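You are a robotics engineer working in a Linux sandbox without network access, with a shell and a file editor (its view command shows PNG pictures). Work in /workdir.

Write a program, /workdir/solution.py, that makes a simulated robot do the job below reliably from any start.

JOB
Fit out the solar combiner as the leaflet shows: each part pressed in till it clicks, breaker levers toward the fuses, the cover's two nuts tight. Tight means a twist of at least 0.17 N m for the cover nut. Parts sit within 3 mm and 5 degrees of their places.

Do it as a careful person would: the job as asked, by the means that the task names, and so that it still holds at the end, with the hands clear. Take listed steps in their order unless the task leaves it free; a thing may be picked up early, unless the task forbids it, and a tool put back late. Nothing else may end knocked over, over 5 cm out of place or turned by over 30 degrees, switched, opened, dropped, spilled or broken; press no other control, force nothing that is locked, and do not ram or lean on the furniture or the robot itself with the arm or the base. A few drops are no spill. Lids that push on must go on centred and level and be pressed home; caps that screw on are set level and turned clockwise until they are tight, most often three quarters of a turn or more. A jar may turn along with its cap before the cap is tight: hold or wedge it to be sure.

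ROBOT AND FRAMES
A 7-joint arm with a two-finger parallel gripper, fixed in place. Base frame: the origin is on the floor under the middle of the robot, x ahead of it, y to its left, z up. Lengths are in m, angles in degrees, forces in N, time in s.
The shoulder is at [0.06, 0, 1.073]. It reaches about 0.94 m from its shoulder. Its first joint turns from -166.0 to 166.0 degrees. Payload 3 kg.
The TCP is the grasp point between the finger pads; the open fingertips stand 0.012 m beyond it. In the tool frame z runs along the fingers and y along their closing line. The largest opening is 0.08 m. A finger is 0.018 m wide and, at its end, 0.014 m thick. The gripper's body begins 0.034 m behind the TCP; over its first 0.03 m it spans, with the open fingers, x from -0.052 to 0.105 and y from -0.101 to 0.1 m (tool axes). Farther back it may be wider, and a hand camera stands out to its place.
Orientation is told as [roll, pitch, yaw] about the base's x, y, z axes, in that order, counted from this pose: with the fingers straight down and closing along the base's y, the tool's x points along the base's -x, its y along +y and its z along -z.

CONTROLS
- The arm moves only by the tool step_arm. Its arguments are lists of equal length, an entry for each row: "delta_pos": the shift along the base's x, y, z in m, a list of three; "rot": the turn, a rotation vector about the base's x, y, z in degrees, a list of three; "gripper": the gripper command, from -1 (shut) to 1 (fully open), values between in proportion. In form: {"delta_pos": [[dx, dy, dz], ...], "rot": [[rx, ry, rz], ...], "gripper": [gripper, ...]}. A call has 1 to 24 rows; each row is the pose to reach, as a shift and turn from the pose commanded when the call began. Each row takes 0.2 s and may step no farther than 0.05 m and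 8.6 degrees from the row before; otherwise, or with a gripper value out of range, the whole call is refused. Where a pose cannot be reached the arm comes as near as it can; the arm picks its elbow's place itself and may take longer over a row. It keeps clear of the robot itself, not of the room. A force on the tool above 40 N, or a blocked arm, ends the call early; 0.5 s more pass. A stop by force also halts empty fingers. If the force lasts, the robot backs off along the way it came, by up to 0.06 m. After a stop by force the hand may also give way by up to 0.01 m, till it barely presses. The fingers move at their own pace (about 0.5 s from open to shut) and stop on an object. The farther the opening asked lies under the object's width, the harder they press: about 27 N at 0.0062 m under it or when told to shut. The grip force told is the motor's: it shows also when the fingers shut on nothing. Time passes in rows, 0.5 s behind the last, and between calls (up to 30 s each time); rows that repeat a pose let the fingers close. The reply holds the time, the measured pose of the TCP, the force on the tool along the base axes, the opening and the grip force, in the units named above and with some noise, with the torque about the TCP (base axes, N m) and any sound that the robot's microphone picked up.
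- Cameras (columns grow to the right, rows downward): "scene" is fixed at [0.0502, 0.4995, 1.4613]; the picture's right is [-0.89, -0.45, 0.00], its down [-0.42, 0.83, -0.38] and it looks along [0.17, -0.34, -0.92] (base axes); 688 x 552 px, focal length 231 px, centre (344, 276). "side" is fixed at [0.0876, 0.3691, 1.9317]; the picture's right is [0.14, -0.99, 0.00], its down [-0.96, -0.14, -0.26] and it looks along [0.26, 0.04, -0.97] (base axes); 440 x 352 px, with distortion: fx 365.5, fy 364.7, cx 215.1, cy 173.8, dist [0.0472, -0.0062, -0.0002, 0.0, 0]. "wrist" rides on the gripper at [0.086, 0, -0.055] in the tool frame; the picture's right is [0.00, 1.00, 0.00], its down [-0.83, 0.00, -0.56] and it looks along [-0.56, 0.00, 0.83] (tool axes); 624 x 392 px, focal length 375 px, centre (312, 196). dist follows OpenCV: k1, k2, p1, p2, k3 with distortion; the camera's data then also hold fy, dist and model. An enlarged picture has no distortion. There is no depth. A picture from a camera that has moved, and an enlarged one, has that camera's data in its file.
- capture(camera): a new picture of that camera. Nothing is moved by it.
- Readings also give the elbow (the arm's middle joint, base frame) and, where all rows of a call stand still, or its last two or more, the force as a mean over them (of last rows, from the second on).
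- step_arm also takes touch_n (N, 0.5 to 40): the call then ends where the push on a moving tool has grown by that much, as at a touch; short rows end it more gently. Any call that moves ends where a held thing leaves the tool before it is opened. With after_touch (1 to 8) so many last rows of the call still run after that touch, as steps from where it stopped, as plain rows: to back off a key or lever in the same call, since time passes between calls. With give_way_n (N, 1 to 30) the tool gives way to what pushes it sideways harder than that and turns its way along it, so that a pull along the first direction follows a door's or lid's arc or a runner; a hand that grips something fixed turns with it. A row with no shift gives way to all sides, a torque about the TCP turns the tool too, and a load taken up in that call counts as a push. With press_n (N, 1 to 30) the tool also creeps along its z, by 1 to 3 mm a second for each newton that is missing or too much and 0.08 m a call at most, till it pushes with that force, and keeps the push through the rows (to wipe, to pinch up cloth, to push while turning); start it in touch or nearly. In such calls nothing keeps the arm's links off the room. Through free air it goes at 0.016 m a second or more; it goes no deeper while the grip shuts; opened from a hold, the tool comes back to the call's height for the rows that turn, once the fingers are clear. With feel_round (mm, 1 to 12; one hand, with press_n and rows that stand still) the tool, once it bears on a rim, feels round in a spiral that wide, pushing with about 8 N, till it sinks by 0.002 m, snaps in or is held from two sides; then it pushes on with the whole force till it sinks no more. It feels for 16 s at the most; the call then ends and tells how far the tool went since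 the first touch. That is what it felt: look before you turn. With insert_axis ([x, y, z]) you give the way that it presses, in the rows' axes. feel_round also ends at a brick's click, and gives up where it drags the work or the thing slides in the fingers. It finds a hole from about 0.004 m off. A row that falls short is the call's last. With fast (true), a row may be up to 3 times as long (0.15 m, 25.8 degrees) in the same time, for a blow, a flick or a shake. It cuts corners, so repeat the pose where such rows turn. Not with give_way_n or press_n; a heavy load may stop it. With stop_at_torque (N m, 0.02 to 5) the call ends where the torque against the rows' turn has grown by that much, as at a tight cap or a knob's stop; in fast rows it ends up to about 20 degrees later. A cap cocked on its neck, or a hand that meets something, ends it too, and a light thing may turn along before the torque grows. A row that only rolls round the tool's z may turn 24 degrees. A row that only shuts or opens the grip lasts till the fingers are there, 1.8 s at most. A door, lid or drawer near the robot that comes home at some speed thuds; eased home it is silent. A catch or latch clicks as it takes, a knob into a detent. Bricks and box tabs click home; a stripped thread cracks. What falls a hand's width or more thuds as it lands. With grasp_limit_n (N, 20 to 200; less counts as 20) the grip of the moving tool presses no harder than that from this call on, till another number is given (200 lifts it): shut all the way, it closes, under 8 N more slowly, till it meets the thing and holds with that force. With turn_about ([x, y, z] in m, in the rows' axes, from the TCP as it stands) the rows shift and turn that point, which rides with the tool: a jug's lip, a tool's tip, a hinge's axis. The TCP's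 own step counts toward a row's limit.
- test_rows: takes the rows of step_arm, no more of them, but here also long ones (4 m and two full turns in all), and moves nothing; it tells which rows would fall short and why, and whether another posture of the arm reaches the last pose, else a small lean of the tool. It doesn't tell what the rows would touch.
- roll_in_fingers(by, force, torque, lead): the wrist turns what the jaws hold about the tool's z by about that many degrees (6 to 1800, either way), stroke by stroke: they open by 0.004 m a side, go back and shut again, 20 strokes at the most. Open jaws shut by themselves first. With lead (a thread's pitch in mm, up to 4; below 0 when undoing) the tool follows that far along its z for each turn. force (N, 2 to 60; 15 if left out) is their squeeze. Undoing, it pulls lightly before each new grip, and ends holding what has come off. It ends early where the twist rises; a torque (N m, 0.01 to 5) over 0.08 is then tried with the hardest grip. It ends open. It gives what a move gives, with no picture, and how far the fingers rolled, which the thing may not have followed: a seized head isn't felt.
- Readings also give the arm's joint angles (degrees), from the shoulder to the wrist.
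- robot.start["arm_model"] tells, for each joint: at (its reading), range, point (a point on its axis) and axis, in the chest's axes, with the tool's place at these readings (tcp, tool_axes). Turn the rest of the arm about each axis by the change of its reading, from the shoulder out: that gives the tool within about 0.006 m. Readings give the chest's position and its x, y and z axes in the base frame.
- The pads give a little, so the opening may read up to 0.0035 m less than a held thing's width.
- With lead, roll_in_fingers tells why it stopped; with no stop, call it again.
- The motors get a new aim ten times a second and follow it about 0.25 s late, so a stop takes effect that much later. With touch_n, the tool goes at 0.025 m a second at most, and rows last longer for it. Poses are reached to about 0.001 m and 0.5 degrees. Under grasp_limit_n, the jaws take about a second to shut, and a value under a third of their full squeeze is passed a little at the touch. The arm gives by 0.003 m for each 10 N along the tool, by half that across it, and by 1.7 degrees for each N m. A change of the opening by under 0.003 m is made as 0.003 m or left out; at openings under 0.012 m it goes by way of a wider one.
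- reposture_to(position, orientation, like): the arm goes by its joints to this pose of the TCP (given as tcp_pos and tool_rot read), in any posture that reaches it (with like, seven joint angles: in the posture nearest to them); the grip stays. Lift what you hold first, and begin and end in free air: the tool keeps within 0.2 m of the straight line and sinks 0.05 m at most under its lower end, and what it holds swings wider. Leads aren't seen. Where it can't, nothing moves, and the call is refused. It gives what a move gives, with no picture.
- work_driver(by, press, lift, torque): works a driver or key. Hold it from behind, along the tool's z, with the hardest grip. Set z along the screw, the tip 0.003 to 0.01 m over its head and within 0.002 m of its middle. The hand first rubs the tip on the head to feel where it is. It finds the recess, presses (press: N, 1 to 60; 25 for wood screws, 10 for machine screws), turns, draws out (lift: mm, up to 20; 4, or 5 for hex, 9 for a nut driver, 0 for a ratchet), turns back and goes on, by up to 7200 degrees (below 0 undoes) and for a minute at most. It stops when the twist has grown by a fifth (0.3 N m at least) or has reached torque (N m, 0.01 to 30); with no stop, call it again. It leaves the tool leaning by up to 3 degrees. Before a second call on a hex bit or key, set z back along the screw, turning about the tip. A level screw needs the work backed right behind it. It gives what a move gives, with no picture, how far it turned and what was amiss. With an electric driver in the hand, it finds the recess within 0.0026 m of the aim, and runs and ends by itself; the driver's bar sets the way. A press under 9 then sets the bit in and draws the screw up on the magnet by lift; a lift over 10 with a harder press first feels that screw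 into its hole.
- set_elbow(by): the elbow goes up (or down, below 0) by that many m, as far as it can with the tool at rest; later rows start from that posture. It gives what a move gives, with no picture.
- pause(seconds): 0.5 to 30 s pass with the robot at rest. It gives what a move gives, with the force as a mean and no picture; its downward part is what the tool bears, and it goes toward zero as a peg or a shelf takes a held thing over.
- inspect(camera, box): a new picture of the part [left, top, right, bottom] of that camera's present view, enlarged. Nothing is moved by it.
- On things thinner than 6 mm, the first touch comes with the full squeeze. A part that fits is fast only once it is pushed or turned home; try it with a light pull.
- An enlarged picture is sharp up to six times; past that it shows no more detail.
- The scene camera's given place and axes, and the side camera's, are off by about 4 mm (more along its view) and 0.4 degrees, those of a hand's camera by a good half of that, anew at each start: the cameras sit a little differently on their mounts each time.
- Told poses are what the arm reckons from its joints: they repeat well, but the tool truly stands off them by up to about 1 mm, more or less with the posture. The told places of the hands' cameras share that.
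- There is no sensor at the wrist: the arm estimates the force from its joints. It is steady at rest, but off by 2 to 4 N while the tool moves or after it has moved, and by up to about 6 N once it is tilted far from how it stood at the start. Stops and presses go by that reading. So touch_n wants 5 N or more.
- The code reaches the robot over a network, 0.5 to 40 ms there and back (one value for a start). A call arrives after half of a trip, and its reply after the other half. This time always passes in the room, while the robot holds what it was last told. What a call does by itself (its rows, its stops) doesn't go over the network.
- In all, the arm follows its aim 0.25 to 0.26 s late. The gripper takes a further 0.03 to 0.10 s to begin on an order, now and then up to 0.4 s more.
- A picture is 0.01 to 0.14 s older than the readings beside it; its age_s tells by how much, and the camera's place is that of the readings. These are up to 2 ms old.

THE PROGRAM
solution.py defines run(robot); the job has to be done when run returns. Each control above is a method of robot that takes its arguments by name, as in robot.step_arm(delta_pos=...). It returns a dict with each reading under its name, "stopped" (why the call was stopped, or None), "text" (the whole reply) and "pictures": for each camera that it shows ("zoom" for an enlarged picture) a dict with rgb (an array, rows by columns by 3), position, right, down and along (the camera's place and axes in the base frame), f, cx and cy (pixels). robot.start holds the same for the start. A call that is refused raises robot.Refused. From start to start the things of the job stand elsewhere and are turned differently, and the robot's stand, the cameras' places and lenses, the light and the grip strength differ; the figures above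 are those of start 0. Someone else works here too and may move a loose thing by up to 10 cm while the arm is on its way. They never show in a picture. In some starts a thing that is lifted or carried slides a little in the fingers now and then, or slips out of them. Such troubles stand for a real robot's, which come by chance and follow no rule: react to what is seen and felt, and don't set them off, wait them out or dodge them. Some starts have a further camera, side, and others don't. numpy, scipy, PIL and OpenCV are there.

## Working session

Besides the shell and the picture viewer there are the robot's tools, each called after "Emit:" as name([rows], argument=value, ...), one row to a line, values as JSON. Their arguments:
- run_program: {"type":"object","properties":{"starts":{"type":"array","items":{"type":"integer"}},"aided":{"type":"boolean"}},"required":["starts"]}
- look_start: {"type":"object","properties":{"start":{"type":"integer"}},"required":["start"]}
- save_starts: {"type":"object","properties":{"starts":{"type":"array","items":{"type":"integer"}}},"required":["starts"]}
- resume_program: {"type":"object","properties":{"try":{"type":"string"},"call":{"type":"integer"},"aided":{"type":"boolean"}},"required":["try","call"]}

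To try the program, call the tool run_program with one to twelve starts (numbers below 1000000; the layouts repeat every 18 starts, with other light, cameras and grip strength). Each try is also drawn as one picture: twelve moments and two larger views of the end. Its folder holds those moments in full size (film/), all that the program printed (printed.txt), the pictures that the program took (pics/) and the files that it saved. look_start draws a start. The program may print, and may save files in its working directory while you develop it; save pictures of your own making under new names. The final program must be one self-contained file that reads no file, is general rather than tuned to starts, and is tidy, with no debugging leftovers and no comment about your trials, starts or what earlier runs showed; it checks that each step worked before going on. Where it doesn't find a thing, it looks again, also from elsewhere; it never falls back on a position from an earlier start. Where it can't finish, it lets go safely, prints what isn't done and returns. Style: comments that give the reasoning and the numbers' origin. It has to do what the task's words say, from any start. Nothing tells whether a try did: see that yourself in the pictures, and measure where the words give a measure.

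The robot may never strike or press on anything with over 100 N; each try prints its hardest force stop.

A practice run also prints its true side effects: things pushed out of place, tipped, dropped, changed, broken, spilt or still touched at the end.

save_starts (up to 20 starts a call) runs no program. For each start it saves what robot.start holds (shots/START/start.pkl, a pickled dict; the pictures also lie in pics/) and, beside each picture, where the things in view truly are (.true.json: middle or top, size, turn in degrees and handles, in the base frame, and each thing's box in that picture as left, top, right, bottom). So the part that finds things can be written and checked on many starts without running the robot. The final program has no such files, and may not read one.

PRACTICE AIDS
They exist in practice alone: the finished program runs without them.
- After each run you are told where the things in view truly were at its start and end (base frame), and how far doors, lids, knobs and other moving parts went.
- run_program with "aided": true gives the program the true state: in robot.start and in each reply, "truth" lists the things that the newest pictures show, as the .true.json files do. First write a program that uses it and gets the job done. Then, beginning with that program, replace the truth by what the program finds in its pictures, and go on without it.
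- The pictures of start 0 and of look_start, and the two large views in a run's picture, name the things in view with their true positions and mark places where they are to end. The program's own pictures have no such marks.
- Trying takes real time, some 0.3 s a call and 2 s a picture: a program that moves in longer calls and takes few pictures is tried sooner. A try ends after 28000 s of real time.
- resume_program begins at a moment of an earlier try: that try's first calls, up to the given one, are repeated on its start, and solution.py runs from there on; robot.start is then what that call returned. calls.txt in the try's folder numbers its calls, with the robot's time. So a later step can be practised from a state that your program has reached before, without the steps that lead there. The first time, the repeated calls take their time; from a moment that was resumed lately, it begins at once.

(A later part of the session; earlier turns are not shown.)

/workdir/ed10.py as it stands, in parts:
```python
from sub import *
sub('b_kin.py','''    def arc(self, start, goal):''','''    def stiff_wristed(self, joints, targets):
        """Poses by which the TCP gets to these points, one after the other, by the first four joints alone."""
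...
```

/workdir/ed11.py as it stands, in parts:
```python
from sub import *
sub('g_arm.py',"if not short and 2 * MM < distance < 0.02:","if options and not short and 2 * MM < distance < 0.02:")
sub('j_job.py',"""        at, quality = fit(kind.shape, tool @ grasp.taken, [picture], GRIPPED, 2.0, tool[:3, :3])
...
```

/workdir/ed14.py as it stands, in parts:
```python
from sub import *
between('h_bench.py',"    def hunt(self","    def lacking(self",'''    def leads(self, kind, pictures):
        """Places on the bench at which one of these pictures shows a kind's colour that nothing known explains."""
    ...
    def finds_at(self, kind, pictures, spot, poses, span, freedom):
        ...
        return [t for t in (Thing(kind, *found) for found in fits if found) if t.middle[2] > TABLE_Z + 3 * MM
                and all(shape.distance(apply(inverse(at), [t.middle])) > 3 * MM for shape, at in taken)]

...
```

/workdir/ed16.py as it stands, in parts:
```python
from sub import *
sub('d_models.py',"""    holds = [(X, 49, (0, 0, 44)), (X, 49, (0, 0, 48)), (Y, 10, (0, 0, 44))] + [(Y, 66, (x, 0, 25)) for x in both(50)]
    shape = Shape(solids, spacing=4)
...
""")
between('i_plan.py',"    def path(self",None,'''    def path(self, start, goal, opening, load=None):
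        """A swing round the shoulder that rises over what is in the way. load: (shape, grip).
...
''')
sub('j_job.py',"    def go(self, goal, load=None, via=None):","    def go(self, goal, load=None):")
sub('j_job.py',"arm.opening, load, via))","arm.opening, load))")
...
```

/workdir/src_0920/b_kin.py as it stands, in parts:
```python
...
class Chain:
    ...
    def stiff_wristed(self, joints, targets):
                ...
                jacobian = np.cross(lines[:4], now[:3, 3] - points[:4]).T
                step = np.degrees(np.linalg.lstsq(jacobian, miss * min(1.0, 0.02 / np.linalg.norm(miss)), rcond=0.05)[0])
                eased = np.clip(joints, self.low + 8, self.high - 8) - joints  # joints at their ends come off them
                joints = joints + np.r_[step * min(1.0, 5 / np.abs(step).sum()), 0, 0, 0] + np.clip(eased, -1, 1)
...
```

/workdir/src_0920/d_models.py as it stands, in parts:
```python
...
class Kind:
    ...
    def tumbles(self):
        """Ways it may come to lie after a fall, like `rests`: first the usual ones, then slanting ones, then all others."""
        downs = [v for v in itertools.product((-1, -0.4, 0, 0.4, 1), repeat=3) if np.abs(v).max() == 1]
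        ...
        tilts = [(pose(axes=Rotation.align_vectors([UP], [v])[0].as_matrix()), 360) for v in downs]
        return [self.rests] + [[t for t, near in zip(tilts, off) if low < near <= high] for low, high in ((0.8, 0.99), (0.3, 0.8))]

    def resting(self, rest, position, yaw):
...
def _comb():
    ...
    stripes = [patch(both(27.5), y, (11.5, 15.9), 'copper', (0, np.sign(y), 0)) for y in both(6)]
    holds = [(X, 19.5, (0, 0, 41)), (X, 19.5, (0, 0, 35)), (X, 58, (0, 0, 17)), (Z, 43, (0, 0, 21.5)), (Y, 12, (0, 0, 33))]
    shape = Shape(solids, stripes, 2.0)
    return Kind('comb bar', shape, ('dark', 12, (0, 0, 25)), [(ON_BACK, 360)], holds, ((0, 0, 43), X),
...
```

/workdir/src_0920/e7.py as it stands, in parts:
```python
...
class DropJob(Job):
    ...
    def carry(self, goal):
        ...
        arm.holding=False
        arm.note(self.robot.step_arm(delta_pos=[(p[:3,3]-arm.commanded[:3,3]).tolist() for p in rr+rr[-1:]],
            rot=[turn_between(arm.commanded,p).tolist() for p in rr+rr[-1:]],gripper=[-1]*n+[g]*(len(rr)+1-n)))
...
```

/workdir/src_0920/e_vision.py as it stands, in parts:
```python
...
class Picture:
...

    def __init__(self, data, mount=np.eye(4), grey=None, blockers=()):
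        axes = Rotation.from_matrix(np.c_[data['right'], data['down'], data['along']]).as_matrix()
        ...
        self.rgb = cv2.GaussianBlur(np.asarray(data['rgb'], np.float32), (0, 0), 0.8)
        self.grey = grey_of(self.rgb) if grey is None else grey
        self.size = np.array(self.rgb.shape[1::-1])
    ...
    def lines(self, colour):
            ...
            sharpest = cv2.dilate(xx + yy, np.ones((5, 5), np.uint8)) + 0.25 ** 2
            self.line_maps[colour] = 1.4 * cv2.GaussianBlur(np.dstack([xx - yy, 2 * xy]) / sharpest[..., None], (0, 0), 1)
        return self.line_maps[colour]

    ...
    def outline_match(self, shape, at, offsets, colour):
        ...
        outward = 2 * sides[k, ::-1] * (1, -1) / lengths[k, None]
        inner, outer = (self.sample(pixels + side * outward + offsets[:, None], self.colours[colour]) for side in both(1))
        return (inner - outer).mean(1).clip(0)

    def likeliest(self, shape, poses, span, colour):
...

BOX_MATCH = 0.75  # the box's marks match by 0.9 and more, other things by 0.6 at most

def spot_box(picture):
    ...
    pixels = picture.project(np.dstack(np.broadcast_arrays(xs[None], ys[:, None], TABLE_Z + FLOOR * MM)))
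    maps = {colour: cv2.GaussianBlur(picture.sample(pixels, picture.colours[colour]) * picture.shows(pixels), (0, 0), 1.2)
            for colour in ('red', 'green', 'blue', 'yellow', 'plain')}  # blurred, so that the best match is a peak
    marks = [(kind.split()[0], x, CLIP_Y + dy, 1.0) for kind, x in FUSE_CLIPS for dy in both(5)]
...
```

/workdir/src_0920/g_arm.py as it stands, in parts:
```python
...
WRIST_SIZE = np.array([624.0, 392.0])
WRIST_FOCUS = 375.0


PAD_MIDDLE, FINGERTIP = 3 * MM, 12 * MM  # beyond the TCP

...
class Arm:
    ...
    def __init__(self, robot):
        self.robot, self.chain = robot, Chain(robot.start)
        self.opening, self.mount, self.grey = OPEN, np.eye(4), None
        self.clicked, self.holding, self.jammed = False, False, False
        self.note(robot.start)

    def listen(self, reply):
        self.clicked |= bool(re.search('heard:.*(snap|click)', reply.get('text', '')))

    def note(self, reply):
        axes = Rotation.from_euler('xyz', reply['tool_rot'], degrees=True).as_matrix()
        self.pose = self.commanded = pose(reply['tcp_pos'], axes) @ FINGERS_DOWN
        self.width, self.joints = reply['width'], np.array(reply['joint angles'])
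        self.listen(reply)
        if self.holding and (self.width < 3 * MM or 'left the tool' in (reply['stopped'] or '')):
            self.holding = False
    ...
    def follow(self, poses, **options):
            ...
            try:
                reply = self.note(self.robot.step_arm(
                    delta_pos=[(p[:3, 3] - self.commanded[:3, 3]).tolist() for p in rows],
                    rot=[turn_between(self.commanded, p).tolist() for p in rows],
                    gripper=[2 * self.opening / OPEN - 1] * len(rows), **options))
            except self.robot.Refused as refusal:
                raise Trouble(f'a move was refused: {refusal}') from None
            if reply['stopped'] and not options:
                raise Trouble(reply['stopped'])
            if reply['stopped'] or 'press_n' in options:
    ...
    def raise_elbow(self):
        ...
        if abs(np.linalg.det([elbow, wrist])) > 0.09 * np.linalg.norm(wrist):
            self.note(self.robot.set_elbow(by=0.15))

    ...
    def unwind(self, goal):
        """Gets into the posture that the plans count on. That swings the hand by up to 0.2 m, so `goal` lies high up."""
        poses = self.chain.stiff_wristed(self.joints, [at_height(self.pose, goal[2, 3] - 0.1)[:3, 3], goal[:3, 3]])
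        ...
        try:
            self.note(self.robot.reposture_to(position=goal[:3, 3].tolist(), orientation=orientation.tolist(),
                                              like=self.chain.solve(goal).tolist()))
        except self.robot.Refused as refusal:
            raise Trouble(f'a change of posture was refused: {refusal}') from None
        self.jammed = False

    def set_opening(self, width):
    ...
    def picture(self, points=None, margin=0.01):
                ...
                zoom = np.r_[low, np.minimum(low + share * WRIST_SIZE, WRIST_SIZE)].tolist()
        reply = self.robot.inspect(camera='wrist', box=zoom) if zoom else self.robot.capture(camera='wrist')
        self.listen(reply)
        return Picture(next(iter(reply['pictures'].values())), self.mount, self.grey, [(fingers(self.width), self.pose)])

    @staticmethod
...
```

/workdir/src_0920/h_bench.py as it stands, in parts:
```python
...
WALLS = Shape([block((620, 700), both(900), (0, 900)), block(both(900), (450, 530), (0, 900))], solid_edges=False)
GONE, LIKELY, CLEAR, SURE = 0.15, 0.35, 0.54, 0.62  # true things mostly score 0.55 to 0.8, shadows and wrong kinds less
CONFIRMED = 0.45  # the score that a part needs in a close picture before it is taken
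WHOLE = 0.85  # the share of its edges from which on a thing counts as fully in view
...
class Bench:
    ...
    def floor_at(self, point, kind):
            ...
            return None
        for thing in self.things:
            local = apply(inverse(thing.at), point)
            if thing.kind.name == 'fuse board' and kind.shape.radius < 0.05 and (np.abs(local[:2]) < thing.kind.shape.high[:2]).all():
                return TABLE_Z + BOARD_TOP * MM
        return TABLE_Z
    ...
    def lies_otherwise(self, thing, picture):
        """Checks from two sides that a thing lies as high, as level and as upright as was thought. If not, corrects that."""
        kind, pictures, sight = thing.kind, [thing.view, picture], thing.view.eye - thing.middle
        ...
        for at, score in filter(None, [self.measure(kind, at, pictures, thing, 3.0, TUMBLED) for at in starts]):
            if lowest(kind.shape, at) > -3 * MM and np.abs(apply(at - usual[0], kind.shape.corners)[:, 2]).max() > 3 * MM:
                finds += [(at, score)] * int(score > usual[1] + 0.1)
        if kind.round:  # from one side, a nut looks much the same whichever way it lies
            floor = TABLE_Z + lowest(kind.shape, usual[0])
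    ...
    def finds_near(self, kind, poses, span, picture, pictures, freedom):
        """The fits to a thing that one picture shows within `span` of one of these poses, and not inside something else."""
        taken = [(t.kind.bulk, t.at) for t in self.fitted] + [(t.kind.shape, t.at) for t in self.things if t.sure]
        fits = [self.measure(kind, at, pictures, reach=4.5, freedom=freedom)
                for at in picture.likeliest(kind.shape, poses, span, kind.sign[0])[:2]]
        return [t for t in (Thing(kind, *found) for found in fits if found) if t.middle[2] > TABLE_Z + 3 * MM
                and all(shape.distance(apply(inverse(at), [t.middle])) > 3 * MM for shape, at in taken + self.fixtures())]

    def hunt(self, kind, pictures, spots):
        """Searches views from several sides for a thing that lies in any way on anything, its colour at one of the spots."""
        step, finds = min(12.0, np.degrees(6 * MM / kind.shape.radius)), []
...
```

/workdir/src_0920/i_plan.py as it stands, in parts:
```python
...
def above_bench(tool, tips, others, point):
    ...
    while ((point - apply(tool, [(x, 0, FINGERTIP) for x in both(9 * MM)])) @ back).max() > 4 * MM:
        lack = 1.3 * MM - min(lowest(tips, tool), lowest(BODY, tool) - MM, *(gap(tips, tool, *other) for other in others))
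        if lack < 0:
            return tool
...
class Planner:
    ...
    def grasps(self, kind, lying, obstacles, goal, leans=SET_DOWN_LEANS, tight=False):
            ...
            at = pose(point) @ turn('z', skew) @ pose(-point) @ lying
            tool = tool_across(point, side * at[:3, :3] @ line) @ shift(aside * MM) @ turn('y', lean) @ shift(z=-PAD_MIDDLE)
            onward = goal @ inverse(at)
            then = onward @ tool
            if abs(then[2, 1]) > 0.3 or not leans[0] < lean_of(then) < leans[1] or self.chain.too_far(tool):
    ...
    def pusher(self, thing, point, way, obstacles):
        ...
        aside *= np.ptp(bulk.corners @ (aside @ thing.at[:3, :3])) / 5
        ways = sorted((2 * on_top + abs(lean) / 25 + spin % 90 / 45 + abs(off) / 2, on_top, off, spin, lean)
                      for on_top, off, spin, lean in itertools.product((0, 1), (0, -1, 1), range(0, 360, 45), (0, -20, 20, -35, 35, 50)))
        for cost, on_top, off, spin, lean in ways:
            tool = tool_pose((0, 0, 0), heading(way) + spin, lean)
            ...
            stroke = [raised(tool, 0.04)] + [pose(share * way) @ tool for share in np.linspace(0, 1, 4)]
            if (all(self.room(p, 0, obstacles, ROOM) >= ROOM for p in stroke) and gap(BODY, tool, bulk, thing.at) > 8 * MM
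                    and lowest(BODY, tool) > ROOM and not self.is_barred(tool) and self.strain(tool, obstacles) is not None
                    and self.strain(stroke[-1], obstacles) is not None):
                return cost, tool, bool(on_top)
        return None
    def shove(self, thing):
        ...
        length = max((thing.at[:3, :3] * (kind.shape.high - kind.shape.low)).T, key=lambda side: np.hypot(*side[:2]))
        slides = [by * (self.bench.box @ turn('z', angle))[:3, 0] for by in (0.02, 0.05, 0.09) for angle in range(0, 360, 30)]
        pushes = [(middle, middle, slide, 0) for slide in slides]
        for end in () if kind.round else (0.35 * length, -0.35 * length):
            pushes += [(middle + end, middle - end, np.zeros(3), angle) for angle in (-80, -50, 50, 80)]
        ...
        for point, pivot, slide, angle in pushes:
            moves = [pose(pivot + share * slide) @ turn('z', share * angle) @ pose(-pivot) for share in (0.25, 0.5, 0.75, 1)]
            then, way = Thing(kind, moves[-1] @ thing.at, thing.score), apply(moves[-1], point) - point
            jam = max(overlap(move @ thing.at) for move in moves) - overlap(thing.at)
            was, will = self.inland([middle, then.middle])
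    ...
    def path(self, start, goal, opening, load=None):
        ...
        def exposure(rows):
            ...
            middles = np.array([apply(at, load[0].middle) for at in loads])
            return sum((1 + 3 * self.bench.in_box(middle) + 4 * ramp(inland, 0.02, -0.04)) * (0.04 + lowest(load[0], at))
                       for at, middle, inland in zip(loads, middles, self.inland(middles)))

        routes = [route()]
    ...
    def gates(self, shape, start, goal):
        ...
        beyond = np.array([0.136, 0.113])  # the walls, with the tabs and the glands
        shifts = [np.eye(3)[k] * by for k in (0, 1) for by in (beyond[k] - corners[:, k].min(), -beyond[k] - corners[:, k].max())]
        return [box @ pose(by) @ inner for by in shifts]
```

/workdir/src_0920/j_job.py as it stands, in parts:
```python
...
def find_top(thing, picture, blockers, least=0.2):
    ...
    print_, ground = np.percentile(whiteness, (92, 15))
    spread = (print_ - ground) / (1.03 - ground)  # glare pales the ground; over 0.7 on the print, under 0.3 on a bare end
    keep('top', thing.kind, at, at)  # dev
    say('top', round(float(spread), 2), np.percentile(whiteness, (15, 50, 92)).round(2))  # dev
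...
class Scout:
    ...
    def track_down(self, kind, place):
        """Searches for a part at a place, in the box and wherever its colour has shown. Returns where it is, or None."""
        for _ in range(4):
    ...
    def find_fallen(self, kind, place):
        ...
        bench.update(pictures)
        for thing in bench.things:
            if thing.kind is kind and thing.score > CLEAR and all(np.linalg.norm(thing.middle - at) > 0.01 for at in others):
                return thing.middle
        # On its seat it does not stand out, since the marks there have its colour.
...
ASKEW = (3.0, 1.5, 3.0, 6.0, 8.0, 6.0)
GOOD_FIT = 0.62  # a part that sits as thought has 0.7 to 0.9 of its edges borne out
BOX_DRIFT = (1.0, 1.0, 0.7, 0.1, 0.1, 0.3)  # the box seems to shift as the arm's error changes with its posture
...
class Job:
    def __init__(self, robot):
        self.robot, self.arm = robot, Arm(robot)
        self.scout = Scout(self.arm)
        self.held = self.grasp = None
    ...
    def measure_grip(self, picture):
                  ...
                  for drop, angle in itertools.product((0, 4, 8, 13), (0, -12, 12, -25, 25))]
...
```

```bash
cd /workdir && cat > ed17.py <<'EOF'
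from sub import *
sub('b_kin.py',"""                step = np.degrees(np.linalg.lstsq(jacobian, miss * min(1.0, 0.02 / np.linalg.norm(miss)), rcond=0.05)[0])
""","""                stride = miss * min(1.0, 0.02 / np.linalg.norm(miss))
                step = np.degrees(np.linalg.lstsq(jacobian, stride, rcond=0.05)[0])
""")
sub('d_models.py','''"""Ways it may come to lie after a fall, like `rests`: first the usual ones, then slanting ones, then all others."""''',
 '''"""Ways it may lie after a fall, like `rests`: first the usual ones, then slanting ones, then all others."""''')
sub('d_models.py',"""        return [self.rests] + [[t for t, near in zip(tilts, off) if low < near <= high] for low, high in ((0.8, 0.99), (0.3, 0.8))]
""","""        return [self.rests] + [[tilt for tilt, near in zip(tilts, off) if low < near <= high]
                               for low, high in ((0.8, 0.99), (0.3, 0.8))]
""")
sub('d_models.py',"""    holds = [(X, 19.5, (0, 0, 41)), (X, 19.5, (0, 0, 35)), (X, 58, (0, 0, 17)), (Z, 43, (0, 0, 21.5)), (Y, 12, (0, 0, 33))]
""","""    holds = [(X, 19.5, (0, 0, z)) for z in (41, 35)] + [(X, 58, (0, 0, 17)), (Z, 43, (0, 0, 21.5)), (Y, 12, (0, 0, 33))]
""")
sub('e_vision.py',"""            self.line_maps[colour] = 1.4 * cv2.GaussianBlur(np.dstack([xx - yy, 2 * xy]) / sharpest[..., None], (0, 0), 1)
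""","""            doubled = np.dstack([xx - yy, 2 * xy]) / sharpest[..., None]
            self.line_maps[colour] = 1.4 * cv2.GaussianBlur(doubled, (0, 0), 1)
""")
sub('e_vision.py',"""        inner, outer = (self.sample(pixels + side * outward + offsets[:, None], self.colours[colour]) for side in both(1))
""","""        inner, outer = (self.sample(pixels + side * outward + offsets[:, None], self.colours[colour])
                        for side in both(1))
""")
sub('e_vision.py',"""    maps = {colour: cv2.GaussianBlur(picture.sample(pixels, picture.colours[colour]) * picture.shows(pixels), (0, 0), 1.2)
""","""    shown = picture.shows(pixels)
    maps = {colour: cv2.GaussianBlur(picture.sample(pixels, picture.colours[colour]) * shown, (0, 0), 1.2)
""")
sub('e_vision.py',"BOX_MATCH = 0.75  # the box's marks match by 0.9 and more, other things by 0.6 at most",
 "BOX_MATCH = 0.75  # a quarter of the marks may be hidden; loose parts of their colours cannot mimic the rest")
sub('g_arm.py','''"""Gets into the posture that the plans count on. That swings the hand by up to 0.2 m, so `goal` lies high up."""''',
 '''"""Gets into the posture that the plans count on. That swings the hand by up to 0.2 m, so `goal` lies high."""''')
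sub('g_arm.py',"""        reply = self.robot.inspect(camera='wrist', box=zoom) if zoom else self.robot.capture(camera='wrist')
        self.listen(reply)
        return Picture(next(iter(reply['pictures'].values())), self.mount, self.grey, [(fingers(self.width), self.pose)])
""","""        reply = self.call('inspect', camera='wrist', box=zoom) if zoom else self.call('capture', camera='wrist')
        data = next(iter(reply['pictures'].values()))
        return Picture(data, self.mount, [(fingers(self.width), self.pose)])
""")
sub('g_arm.py',"""        self.opening, self.mount, self.grey = OPEN, np.eye(4), None
""","""        self.opening, self.mount = OPEN, np.eye(4)
""")
sub('e_vision.py',"def __init__(self, data, mount=np.eye(4), grey=None, blockers=()):","def __init__(self, data, mount=np.eye(4), blockers=()):")
sub('e_vision.py',"self.grey = grey_of(self.rgb) if grey is None else grey","self.grey = grey_of(self.rgb)")
sub('g_arm.py',"""    def listen(self, reply):
        self.clicked |= bool(re.search('heard:.*(snap|click)', reply.get('text', '')))

""",'''    def call(self, control, **arguments):
        """Works one of the robot's controls, and listens for a catch meanwhile."""
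        try:
            reply = getattr(self.robot, control)(**arguments)
        except self.robot.Refused as refusal:
            raise Trouble(f'{control} was refused: {refusal}') from None
        self.clicked |= bool(re.search('heard:.*(snap|click)', reply.get('text', '')))
        return reply

''')
sub('g_arm.py',"""    def note(self, reply):
        axes""",'''    def note(self, reply):
        """Takes in the readings after a move."""
        axes''')
sub('g_arm.py',"""        self.listen(reply)
        if self.holding""","""        if self.holding""")
sub('g_arm.py',"""            try:
                reply = self.note(self.robot.step_arm(
                    delta_pos=[(p[:3, 3] - self.commanded[:3, 3]).tolist() for p in rows],
                    rot=[turn_between(self.commanded, p).tolist() for p in rows],
                    gripper=[2 * self.opening / OPEN - 1] * len(rows), **options))
            except self.robot.Refused as refusal:
                raise Trouble(f'a move was refused: {refusal}') from None
""","""            reply = self.note(self.call(
                'step_arm', delta_pos=[(p[:3, 3] - self.commanded[:3, 3]).tolist() for p in rows],
                rot=[turn_between(self.commanded, p).tolist() for p in rows],
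                gripper=[2 * self.opening / OPEN - 1] * len(rows), **options))
""")
sub('g_arm.py',"self.note(self.robot.set_elbow(by=0.15))","self.note(self.call('set_elbow', by=0.15))")
sub('g_arm.py',"""        try:
            self.note(self.robot.reposture_to(position=goal[:3, 3].tolist(), orientation=orientation.tolist(),
                                              like=self.chain.solve(goal).tolist()))
        except self.robot.Refused as refusal:
            raise Trouble(f'a change of posture was refused: {refusal}') from None
""","""        self.note(self.call('reposture_to', position=goal[:3, 3].tolist(), orientation=orientation.tolist(),
                            like=self.chain.solve(goal).tolist()))
""")
sub('g_arm.py',"""WRIST_FOCUS = 375.0


PAD""","""WRIST_FOCUS = 375.0
PAD""")
sub('j_job.py',"arm.note(self.robot.roll_in_fingers(by=by, force=force, torque=torque, lead=NUT_PITCH))","arm.note(arm.call('roll_in_fingers', by=by, force=force, torque=torque, lead=NUT_PITCH))")
sub('j_job.py',"        self.robot, self.arm = robot, Arm(robot)\n","        self.arm = Arm(robot)\n")
sub('h_bench.py',"""        for thing in self.things:
            local = apply(inverse(thing.at), point)
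            if thing.kind.name == 'fuse board' and kind.shape.radius < 0.05 and (np.abs(local[:2]) < thing.kind.shape.high[:2]).all():
                return""","""        for board in [t for t in self.things if t.kind.name == 'fuse board' and kind.shape.radius < 0.05]:
            if (np.abs(apply(inverse(board.at), point)[:2]) < board.kind.shape.high[:2]).all():
                return""")
sub('h_bench.py',"GONE, LIKELY, CLEAR, SURE = 0.15, 0.35, 0.54, 0.62  # true things mostly score 0.55 to 0.8, shadows and wrong kinds less\n",
 "# A score is the share of a thing's edges that the pictures bear out. Shade and glare may take away nearly half.\nGONE, LIKELY, CLEAR, SURE = 0.15, 0.35, 0.54, 0.62\n")
sub('h_bench.py','''"""Checks from two sides that a thing lies as high, as level and as upright as was thought. If not, corrects that."""''',
 '''"""Checks from two sides that a thing lies as high, level and upright as was thought. If not, corrects that."""''')
sub('h_bench.py',"""            if lowest(kind.shape, at) > -3 * MM and np.abs(apply(at - usual[0], kind.shape.corners)[:, 2]).max() > 3 * MM:
                finds += [(at, score)] * int(score > usual[1] + 0.1)
""","""            change = np.abs(apply(at - usual[0], kind.shape.corners)[:, 2]).max()
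            if lowest(kind.shape, at) > -3 * MM and change > 3 * MM and score > usual[1] + 0.1:
                finds.append((at, score))
""")
sub('h_bench.py','''"""The fits to a thing that one picture shows within `span` of one of these poses, and not inside something else."""
        taken = [(t.kind.bulk, t.at) for t in self.fitted] + [(t.kind.shape, t.at) for t in self.things if t.sure]
''','''"""The fits to a thing that one picture shows within `span` of one of these poses, not inside another."""
        taken = self.fixtures() + [(t.kind.bulk, t.at) for t in self.fitted]
        taken += [(t.kind.shape, t.at) for t in self.things if t.sure]
''')
sub('h_bench.py',"for shape, at in taken + self.fixtures())]","for shape, at in taken)]")
sub('h_bench.py','''"""Searches views from several sides for a thing that lies in any way on anything, its colour at one of the spots."""''',
 '''"""Searches several views for a thing that lies in any way on anything, with its colour at one of the spots."""''')
sub('i_plan.py',"""        lack = 1.3 * MM - min(lowest(tips, tool), lowest(BODY, tool) - MM, *(gap(tips, tool, *other) for other in others))
""","""        rooms = [lowest(tips, tool), lowest(BODY, tool) - MM] + [gap(tips, tool, *other) for other in others]
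        lack = 1.3 * MM - min(rooms)
""")
sub('i_plan.py',"""            tool = tool_across(point, side * at[:3, :3] @ line) @ shift(aside * MM) @ turn('y', lean) @ shift(z=-PAD_MIDDLE)
""","""            tool = tool_across(point, side * at[:3, :3] @ line) @ shift(aside * MM)
            tool = tool @ turn('y', lean) @ shift(z=-PAD_MIDDLE)
""")
sub('i_plan.py',"""        ways = sorted((2 * on_top + abs(lean) / 25 + spin % 90 / 45 + abs(off) / 2, on_top, off, spin, lean)
                      for on_top, off, spin, lean in itertools.product((0, 1), (0, -1, 1), range(0, 360, 45), (0, -20, 20, -35, 35, 50)))
""","""        ways = itertools.product((0, 1), (0, -1, 1), range(0, 360, 45), (0, -20, 20, -35, 35, 50))
        ways = sorted((2 * on_top + abs(lean) / 25 + spin % 90 / 45 + abs(off) / 2, on_top, off, spin, lean)
                      for on_top, off, spin, lean in ways)
""")
sub('i_plan.py',"""            if (all(self.room(p, 0, obstacles, ROOM) >= ROOM for p in stroke) and gap(BODY, tool, bulk, thing.at) > 8 * MM
                    and lowest(BODY, tool) > ROOM and not self.is_barred(tool) and self.strain(tool, obstacles) is not None
                    and self.strain(stroke[-1], obstacles) is not None):
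""","""            if (all(self.room(p, 0, obstacles, ROOM) >= ROOM for p in stroke) and not self.is_barred(tool)
                    and gap(BODY, tool, bulk, thing.at) > 8 * MM and lowest(BODY, tool) > ROOM
                    and all(self.strain(p, obstacles) is not None for p in (tool, stroke[-1]))):
""")
sub('i_plan.py',"""        slides = [by * (self.bench.box @ turn('z', angle))[:3, 0] for by in (0.02, 0.05, 0.09) for angle in range(0, 360, 30)]
""","""        slides = [by * (self.bench.box @ turn('z', angle))[:3, 0]
                  for by in (0.02, 0.05, 0.09) for angle in range(0, 360, 30)]
""")
sub('i_plan.py',"""            moves = [pose(pivot + share * slide) @ turn('z', share * angle) @ pose(-pivot) for share in (0.25, 0.5, 0.75, 1)]
""","""            moves = [pose(pivot + share * slide) @ turn('z', share * angle) @ pose(-pivot)
                     for share in (0.25, 0.5, 0.75, 1)]
""")
sub('i_plan.py',"""            return sum((1 + 3 * self.bench.in_box(middle) + 4 * ramp(inland, 0.02, -0.04)) * (0.04 + lowest(load[0], at))
                       for at, middle, inland in zip(loads, middles, self.inland(middles)))
""","""            risks = [1 + 3 * self.bench.in_box(middle) + 4 * ramp(inland, 0.02, -0.04)
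                     for middle, inland in zip(middles, self.inland(middles))]
            return sum(risk * (0.04 + lowest(load[0], at)) for risk, at in zip(risks, loads))
""")
sub('i_plan.py',"""        shifts = [np.eye(3)[k] * by for k in (0, 1) for by in (beyond[k] - corners[:, k].min(), -beyond[k] - corners[:, k].max())]
""","""        shifts = [np.eye(3)[k] * by for k in (0, 1)
                  for by in (beyond[k] - corners[:, k].min(), -beyond[k] - corners[:, k].max())]
""")
sub('j_job.py',"""    spread = (print_ - ground) / (1.03 - ground)  # glare pales the ground; over 0.7 on the print, under 0.3 on a bare end
""","""    spread = (print_ - ground) / (1.03 - ground)  # 1 for white print, 0 for none, however much glare pales the ground
""")
sub('j_job.py','''"""Searches for a part at a place, in the box and wherever its colour has shown. Returns where it is, or None."""''',
 '''"""Searches for a part at a place, in the box and wherever its colour has shown. Returns its place, or None."""''')
sub('j_job.py',"""        for thing in bench.things:
            if thing.kind is kind and thing.score > CLEAR and all(np.linalg.norm(thing.middle - at) > 0.01 for at in others):
""","""        for thing in [t for t in bench.things if t.kind is kind and t.score > CLEAR]:
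            if all(np.linalg.norm(thing.middle - at) > 0.01 for at in others):
""")
sub('j_job.py',"""        skews = [tool @ grasp.before] + [tool @ turn(axis, a) @ grasp.taken for axis in 'xz' for a in (-20, -10, 10, 20)]
""","""        skews = [tool @ grasp.before]
        skews += [tool @ turn(axis, angle) @ grasp.taken for axis in 'xz' for angle in (-20, -10, 10, 20)]
""")
sub('j_job.py',"""            if not planned or grasp.slid and not self.planner.putting(grasp, raised(goal, 3 * MM), self.planner.obstacles()):
                goal = self.planner.lay_down(kind, grasp, goal)
""","""            if not planned or grasp.slid and not planner.putting(grasp, raised(goal, 3 * MM), planner.obstacles()):
                goal = planner.lay_down(kind, grasp, goal)
""")
sub('j_job.py',"""        arm, kind, grasp = self.arm, self.held.kind, self.grasp
        doubt""","""        arm, planner, kind, grasp = self.arm, self.planner, self.held.kind, self.grasp
        doubt""")
sub('j_job.py','''"""Measures part and box in one picture and brings the part to just `above` its entry. Returns the seat's pose."""''',
 '''"""Measures part and box in one picture and brings the part to just `above` its entry. Returns the seat."""''')
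sub('j_job.py',"# after a touch it barely presses; this gives about 10 N to drag with","# after a touch it barely presses; 3 mm give 10 N to drag with")
sub('j_job.py',"""            if self.scout.track_down(step.kind, self.bench.box[:3, 3] if self.place is None else self.place) is not None:
""","""            place = self.bench.box[:3, 3] if self.place is None else self.place
            if self.scout.track_down(step.kind, place) is not None:
""")
sub('j_job.py',"""        for other in sorted(self.bench.things, key=lambda t: gap(t.kind.bulk, t.at, step.kind.bulk, thing.at))[:4]:
            if (other not in stuck and not other.placed and other.kind in kinds
                    and gap(other.kind.bulk, other.at, step.kind.bulk, thing.at) < 0.1 and self.put_aside(other, steps)):
                return
""","""        gaps = {other: gap(other.kind.bulk, other.at, step.kind.bulk, thing.at) for other in self.bench.things}
        for other in sorted(gaps, key=gaps.get)[:4]:
            if (other not in stuck and not other.placed and other.kind in kinds and gaps[other] < 0.1
                    and self.put_aside(other, steps)):
                return
""")
sub('j_job.py',"GOOD_FIT = 0.62  # a part that sits as thought has 0.7 to 0.9 of its edges borne out","GOOD_FIT = 0.62  # share of a held part's edges that has to be borne out; the rest may lie in the hand's shade")
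EOF
python3 ed17.py && sed -i 's/self\.robot\.step_arm/arm.robot.step_arm/' src/e7.py && ./final.sh && awk 'length>120' solution.py; grep -n "self.robot\|\.grey\b" solution.py src/e[4789].py src/x_dev.py; grep -n "Picture(" *.py | grep -v "^solution\|^lib" | head -20
```

```text
2368 solution.py
0
solution.py:565:        self.grey = grey_of(self.rgb)
solution.py:611:        logs = np.log(self.rgb / self.grey + 12).astype(np.float32)  # the offset calms the grain in dark places
solution.py:932:        self.robot, self.chain = robot, Chain(robot.start)
solution.py:940:            reply = getattr(self.robot, control)(**arguments)
solution.py:941:        except self.robot.Refused as refusal:
solution.py:1789:    rgb = picture.sample(picture.project(points), picture.rgb / picture.grey)
src/e4.py:5:def init(self,robot): _init(self,robot); REC.job=self
ed17.py:33:        return Picture(next(iter(reply['pictures'].values())), self.mount, self.grey, [(fingers(self.width), self.pose)])
ed17.py:36:        return Picture(data, self.mount, [(fingers(self.width), self.pose)])
ed4.py:29:sub('g_arm.py','''        return Picture(next(iter(reply''','''        self.listen(reply)
ed4.py:30:        return Picture(next(iter(reply''')
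fv.py:5:    p=D['pics'][f['pic']]; return Picture(p,D['mount'],None,[(fingers(p['width']),toolof(p))])
t1.py:9:        P=Picture(p); g=grey_of(P.rgb); L=np.log(P.rgb/g+12)
t14.py:15:    p=survey(s)['pics'][4]; P=Picture(p,cal[s][1]); sh=tips(p['width'],P0); T=toolof(p)
t15.py:2:PP={s:[(Picture(p,cal[s][1]),toolof(p),p['width']) for p in survey(s)['pics'][3:]] for s in range(18)}
t2.py:7:    st=[spot_box(Picture(p)) for p in start(s)['pictures'].values()]
t2.py:9:    P=[Picture(p,grey=g) for p in D['pics'][:3]]
t21.py:4:    p=D['pics'][i]; return Picture(p,D['mount'],None,[(fingers(p['width']),toolof(p))])
t23.py:4:    D=survey(s); box,mount,g=cal[s]; P=Picture(D['pics'][k],mount,g)
t24.py:21:    return B,[Picture(p,s['mount'],None,[(fingers(p['width']),toolof(p))]) for p in s['pics']]
t4.py:33:    P=[Picture(p,mount,g,[(fingers(p['width']),toolof(p))]) for p in D['pics']]
t41.py:6:    P=[Picture(p,mount,g,[(fingers(p['width']),toolof(p))]) for p in D['pics']]
t42.py:6:    P=[Picture(p,mount,g,[(fingers(p['width']),toolof(p))]) for p in D['pics']]
t5.py:8:P=[Picture(L[k],grey=g) for k in (1,6,11,16,21)]
t5.py:9:box,mount=calibrate(spot_box(P[0])[1],P+[Picture(L[k],grey=g) for k in (0,5,10,15,20)])
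t5.py:10:def pic(k): return Picture(L[k],mount,g)
t7.py:7:    P=[Picture(p,mount,g) for p in D['pics']]; box,mount=calibrate(box,P); p=P[5]
```

```bash
cd /workdir && sed -i "s/,None,\[(fingers/,[(fingers/; s/Picture(p,mount,g,\[/Picture(p,mount,[/" fv.py t21.py t24.py t4.py t41.py t42.py && ./build.sh && ./final.sh && grep -n "say(\|keep(\|snap(\|# dev" solution.py; python3 -c "
import solution" && echo ok
```

```text
2368 solution.py
0
ok
```

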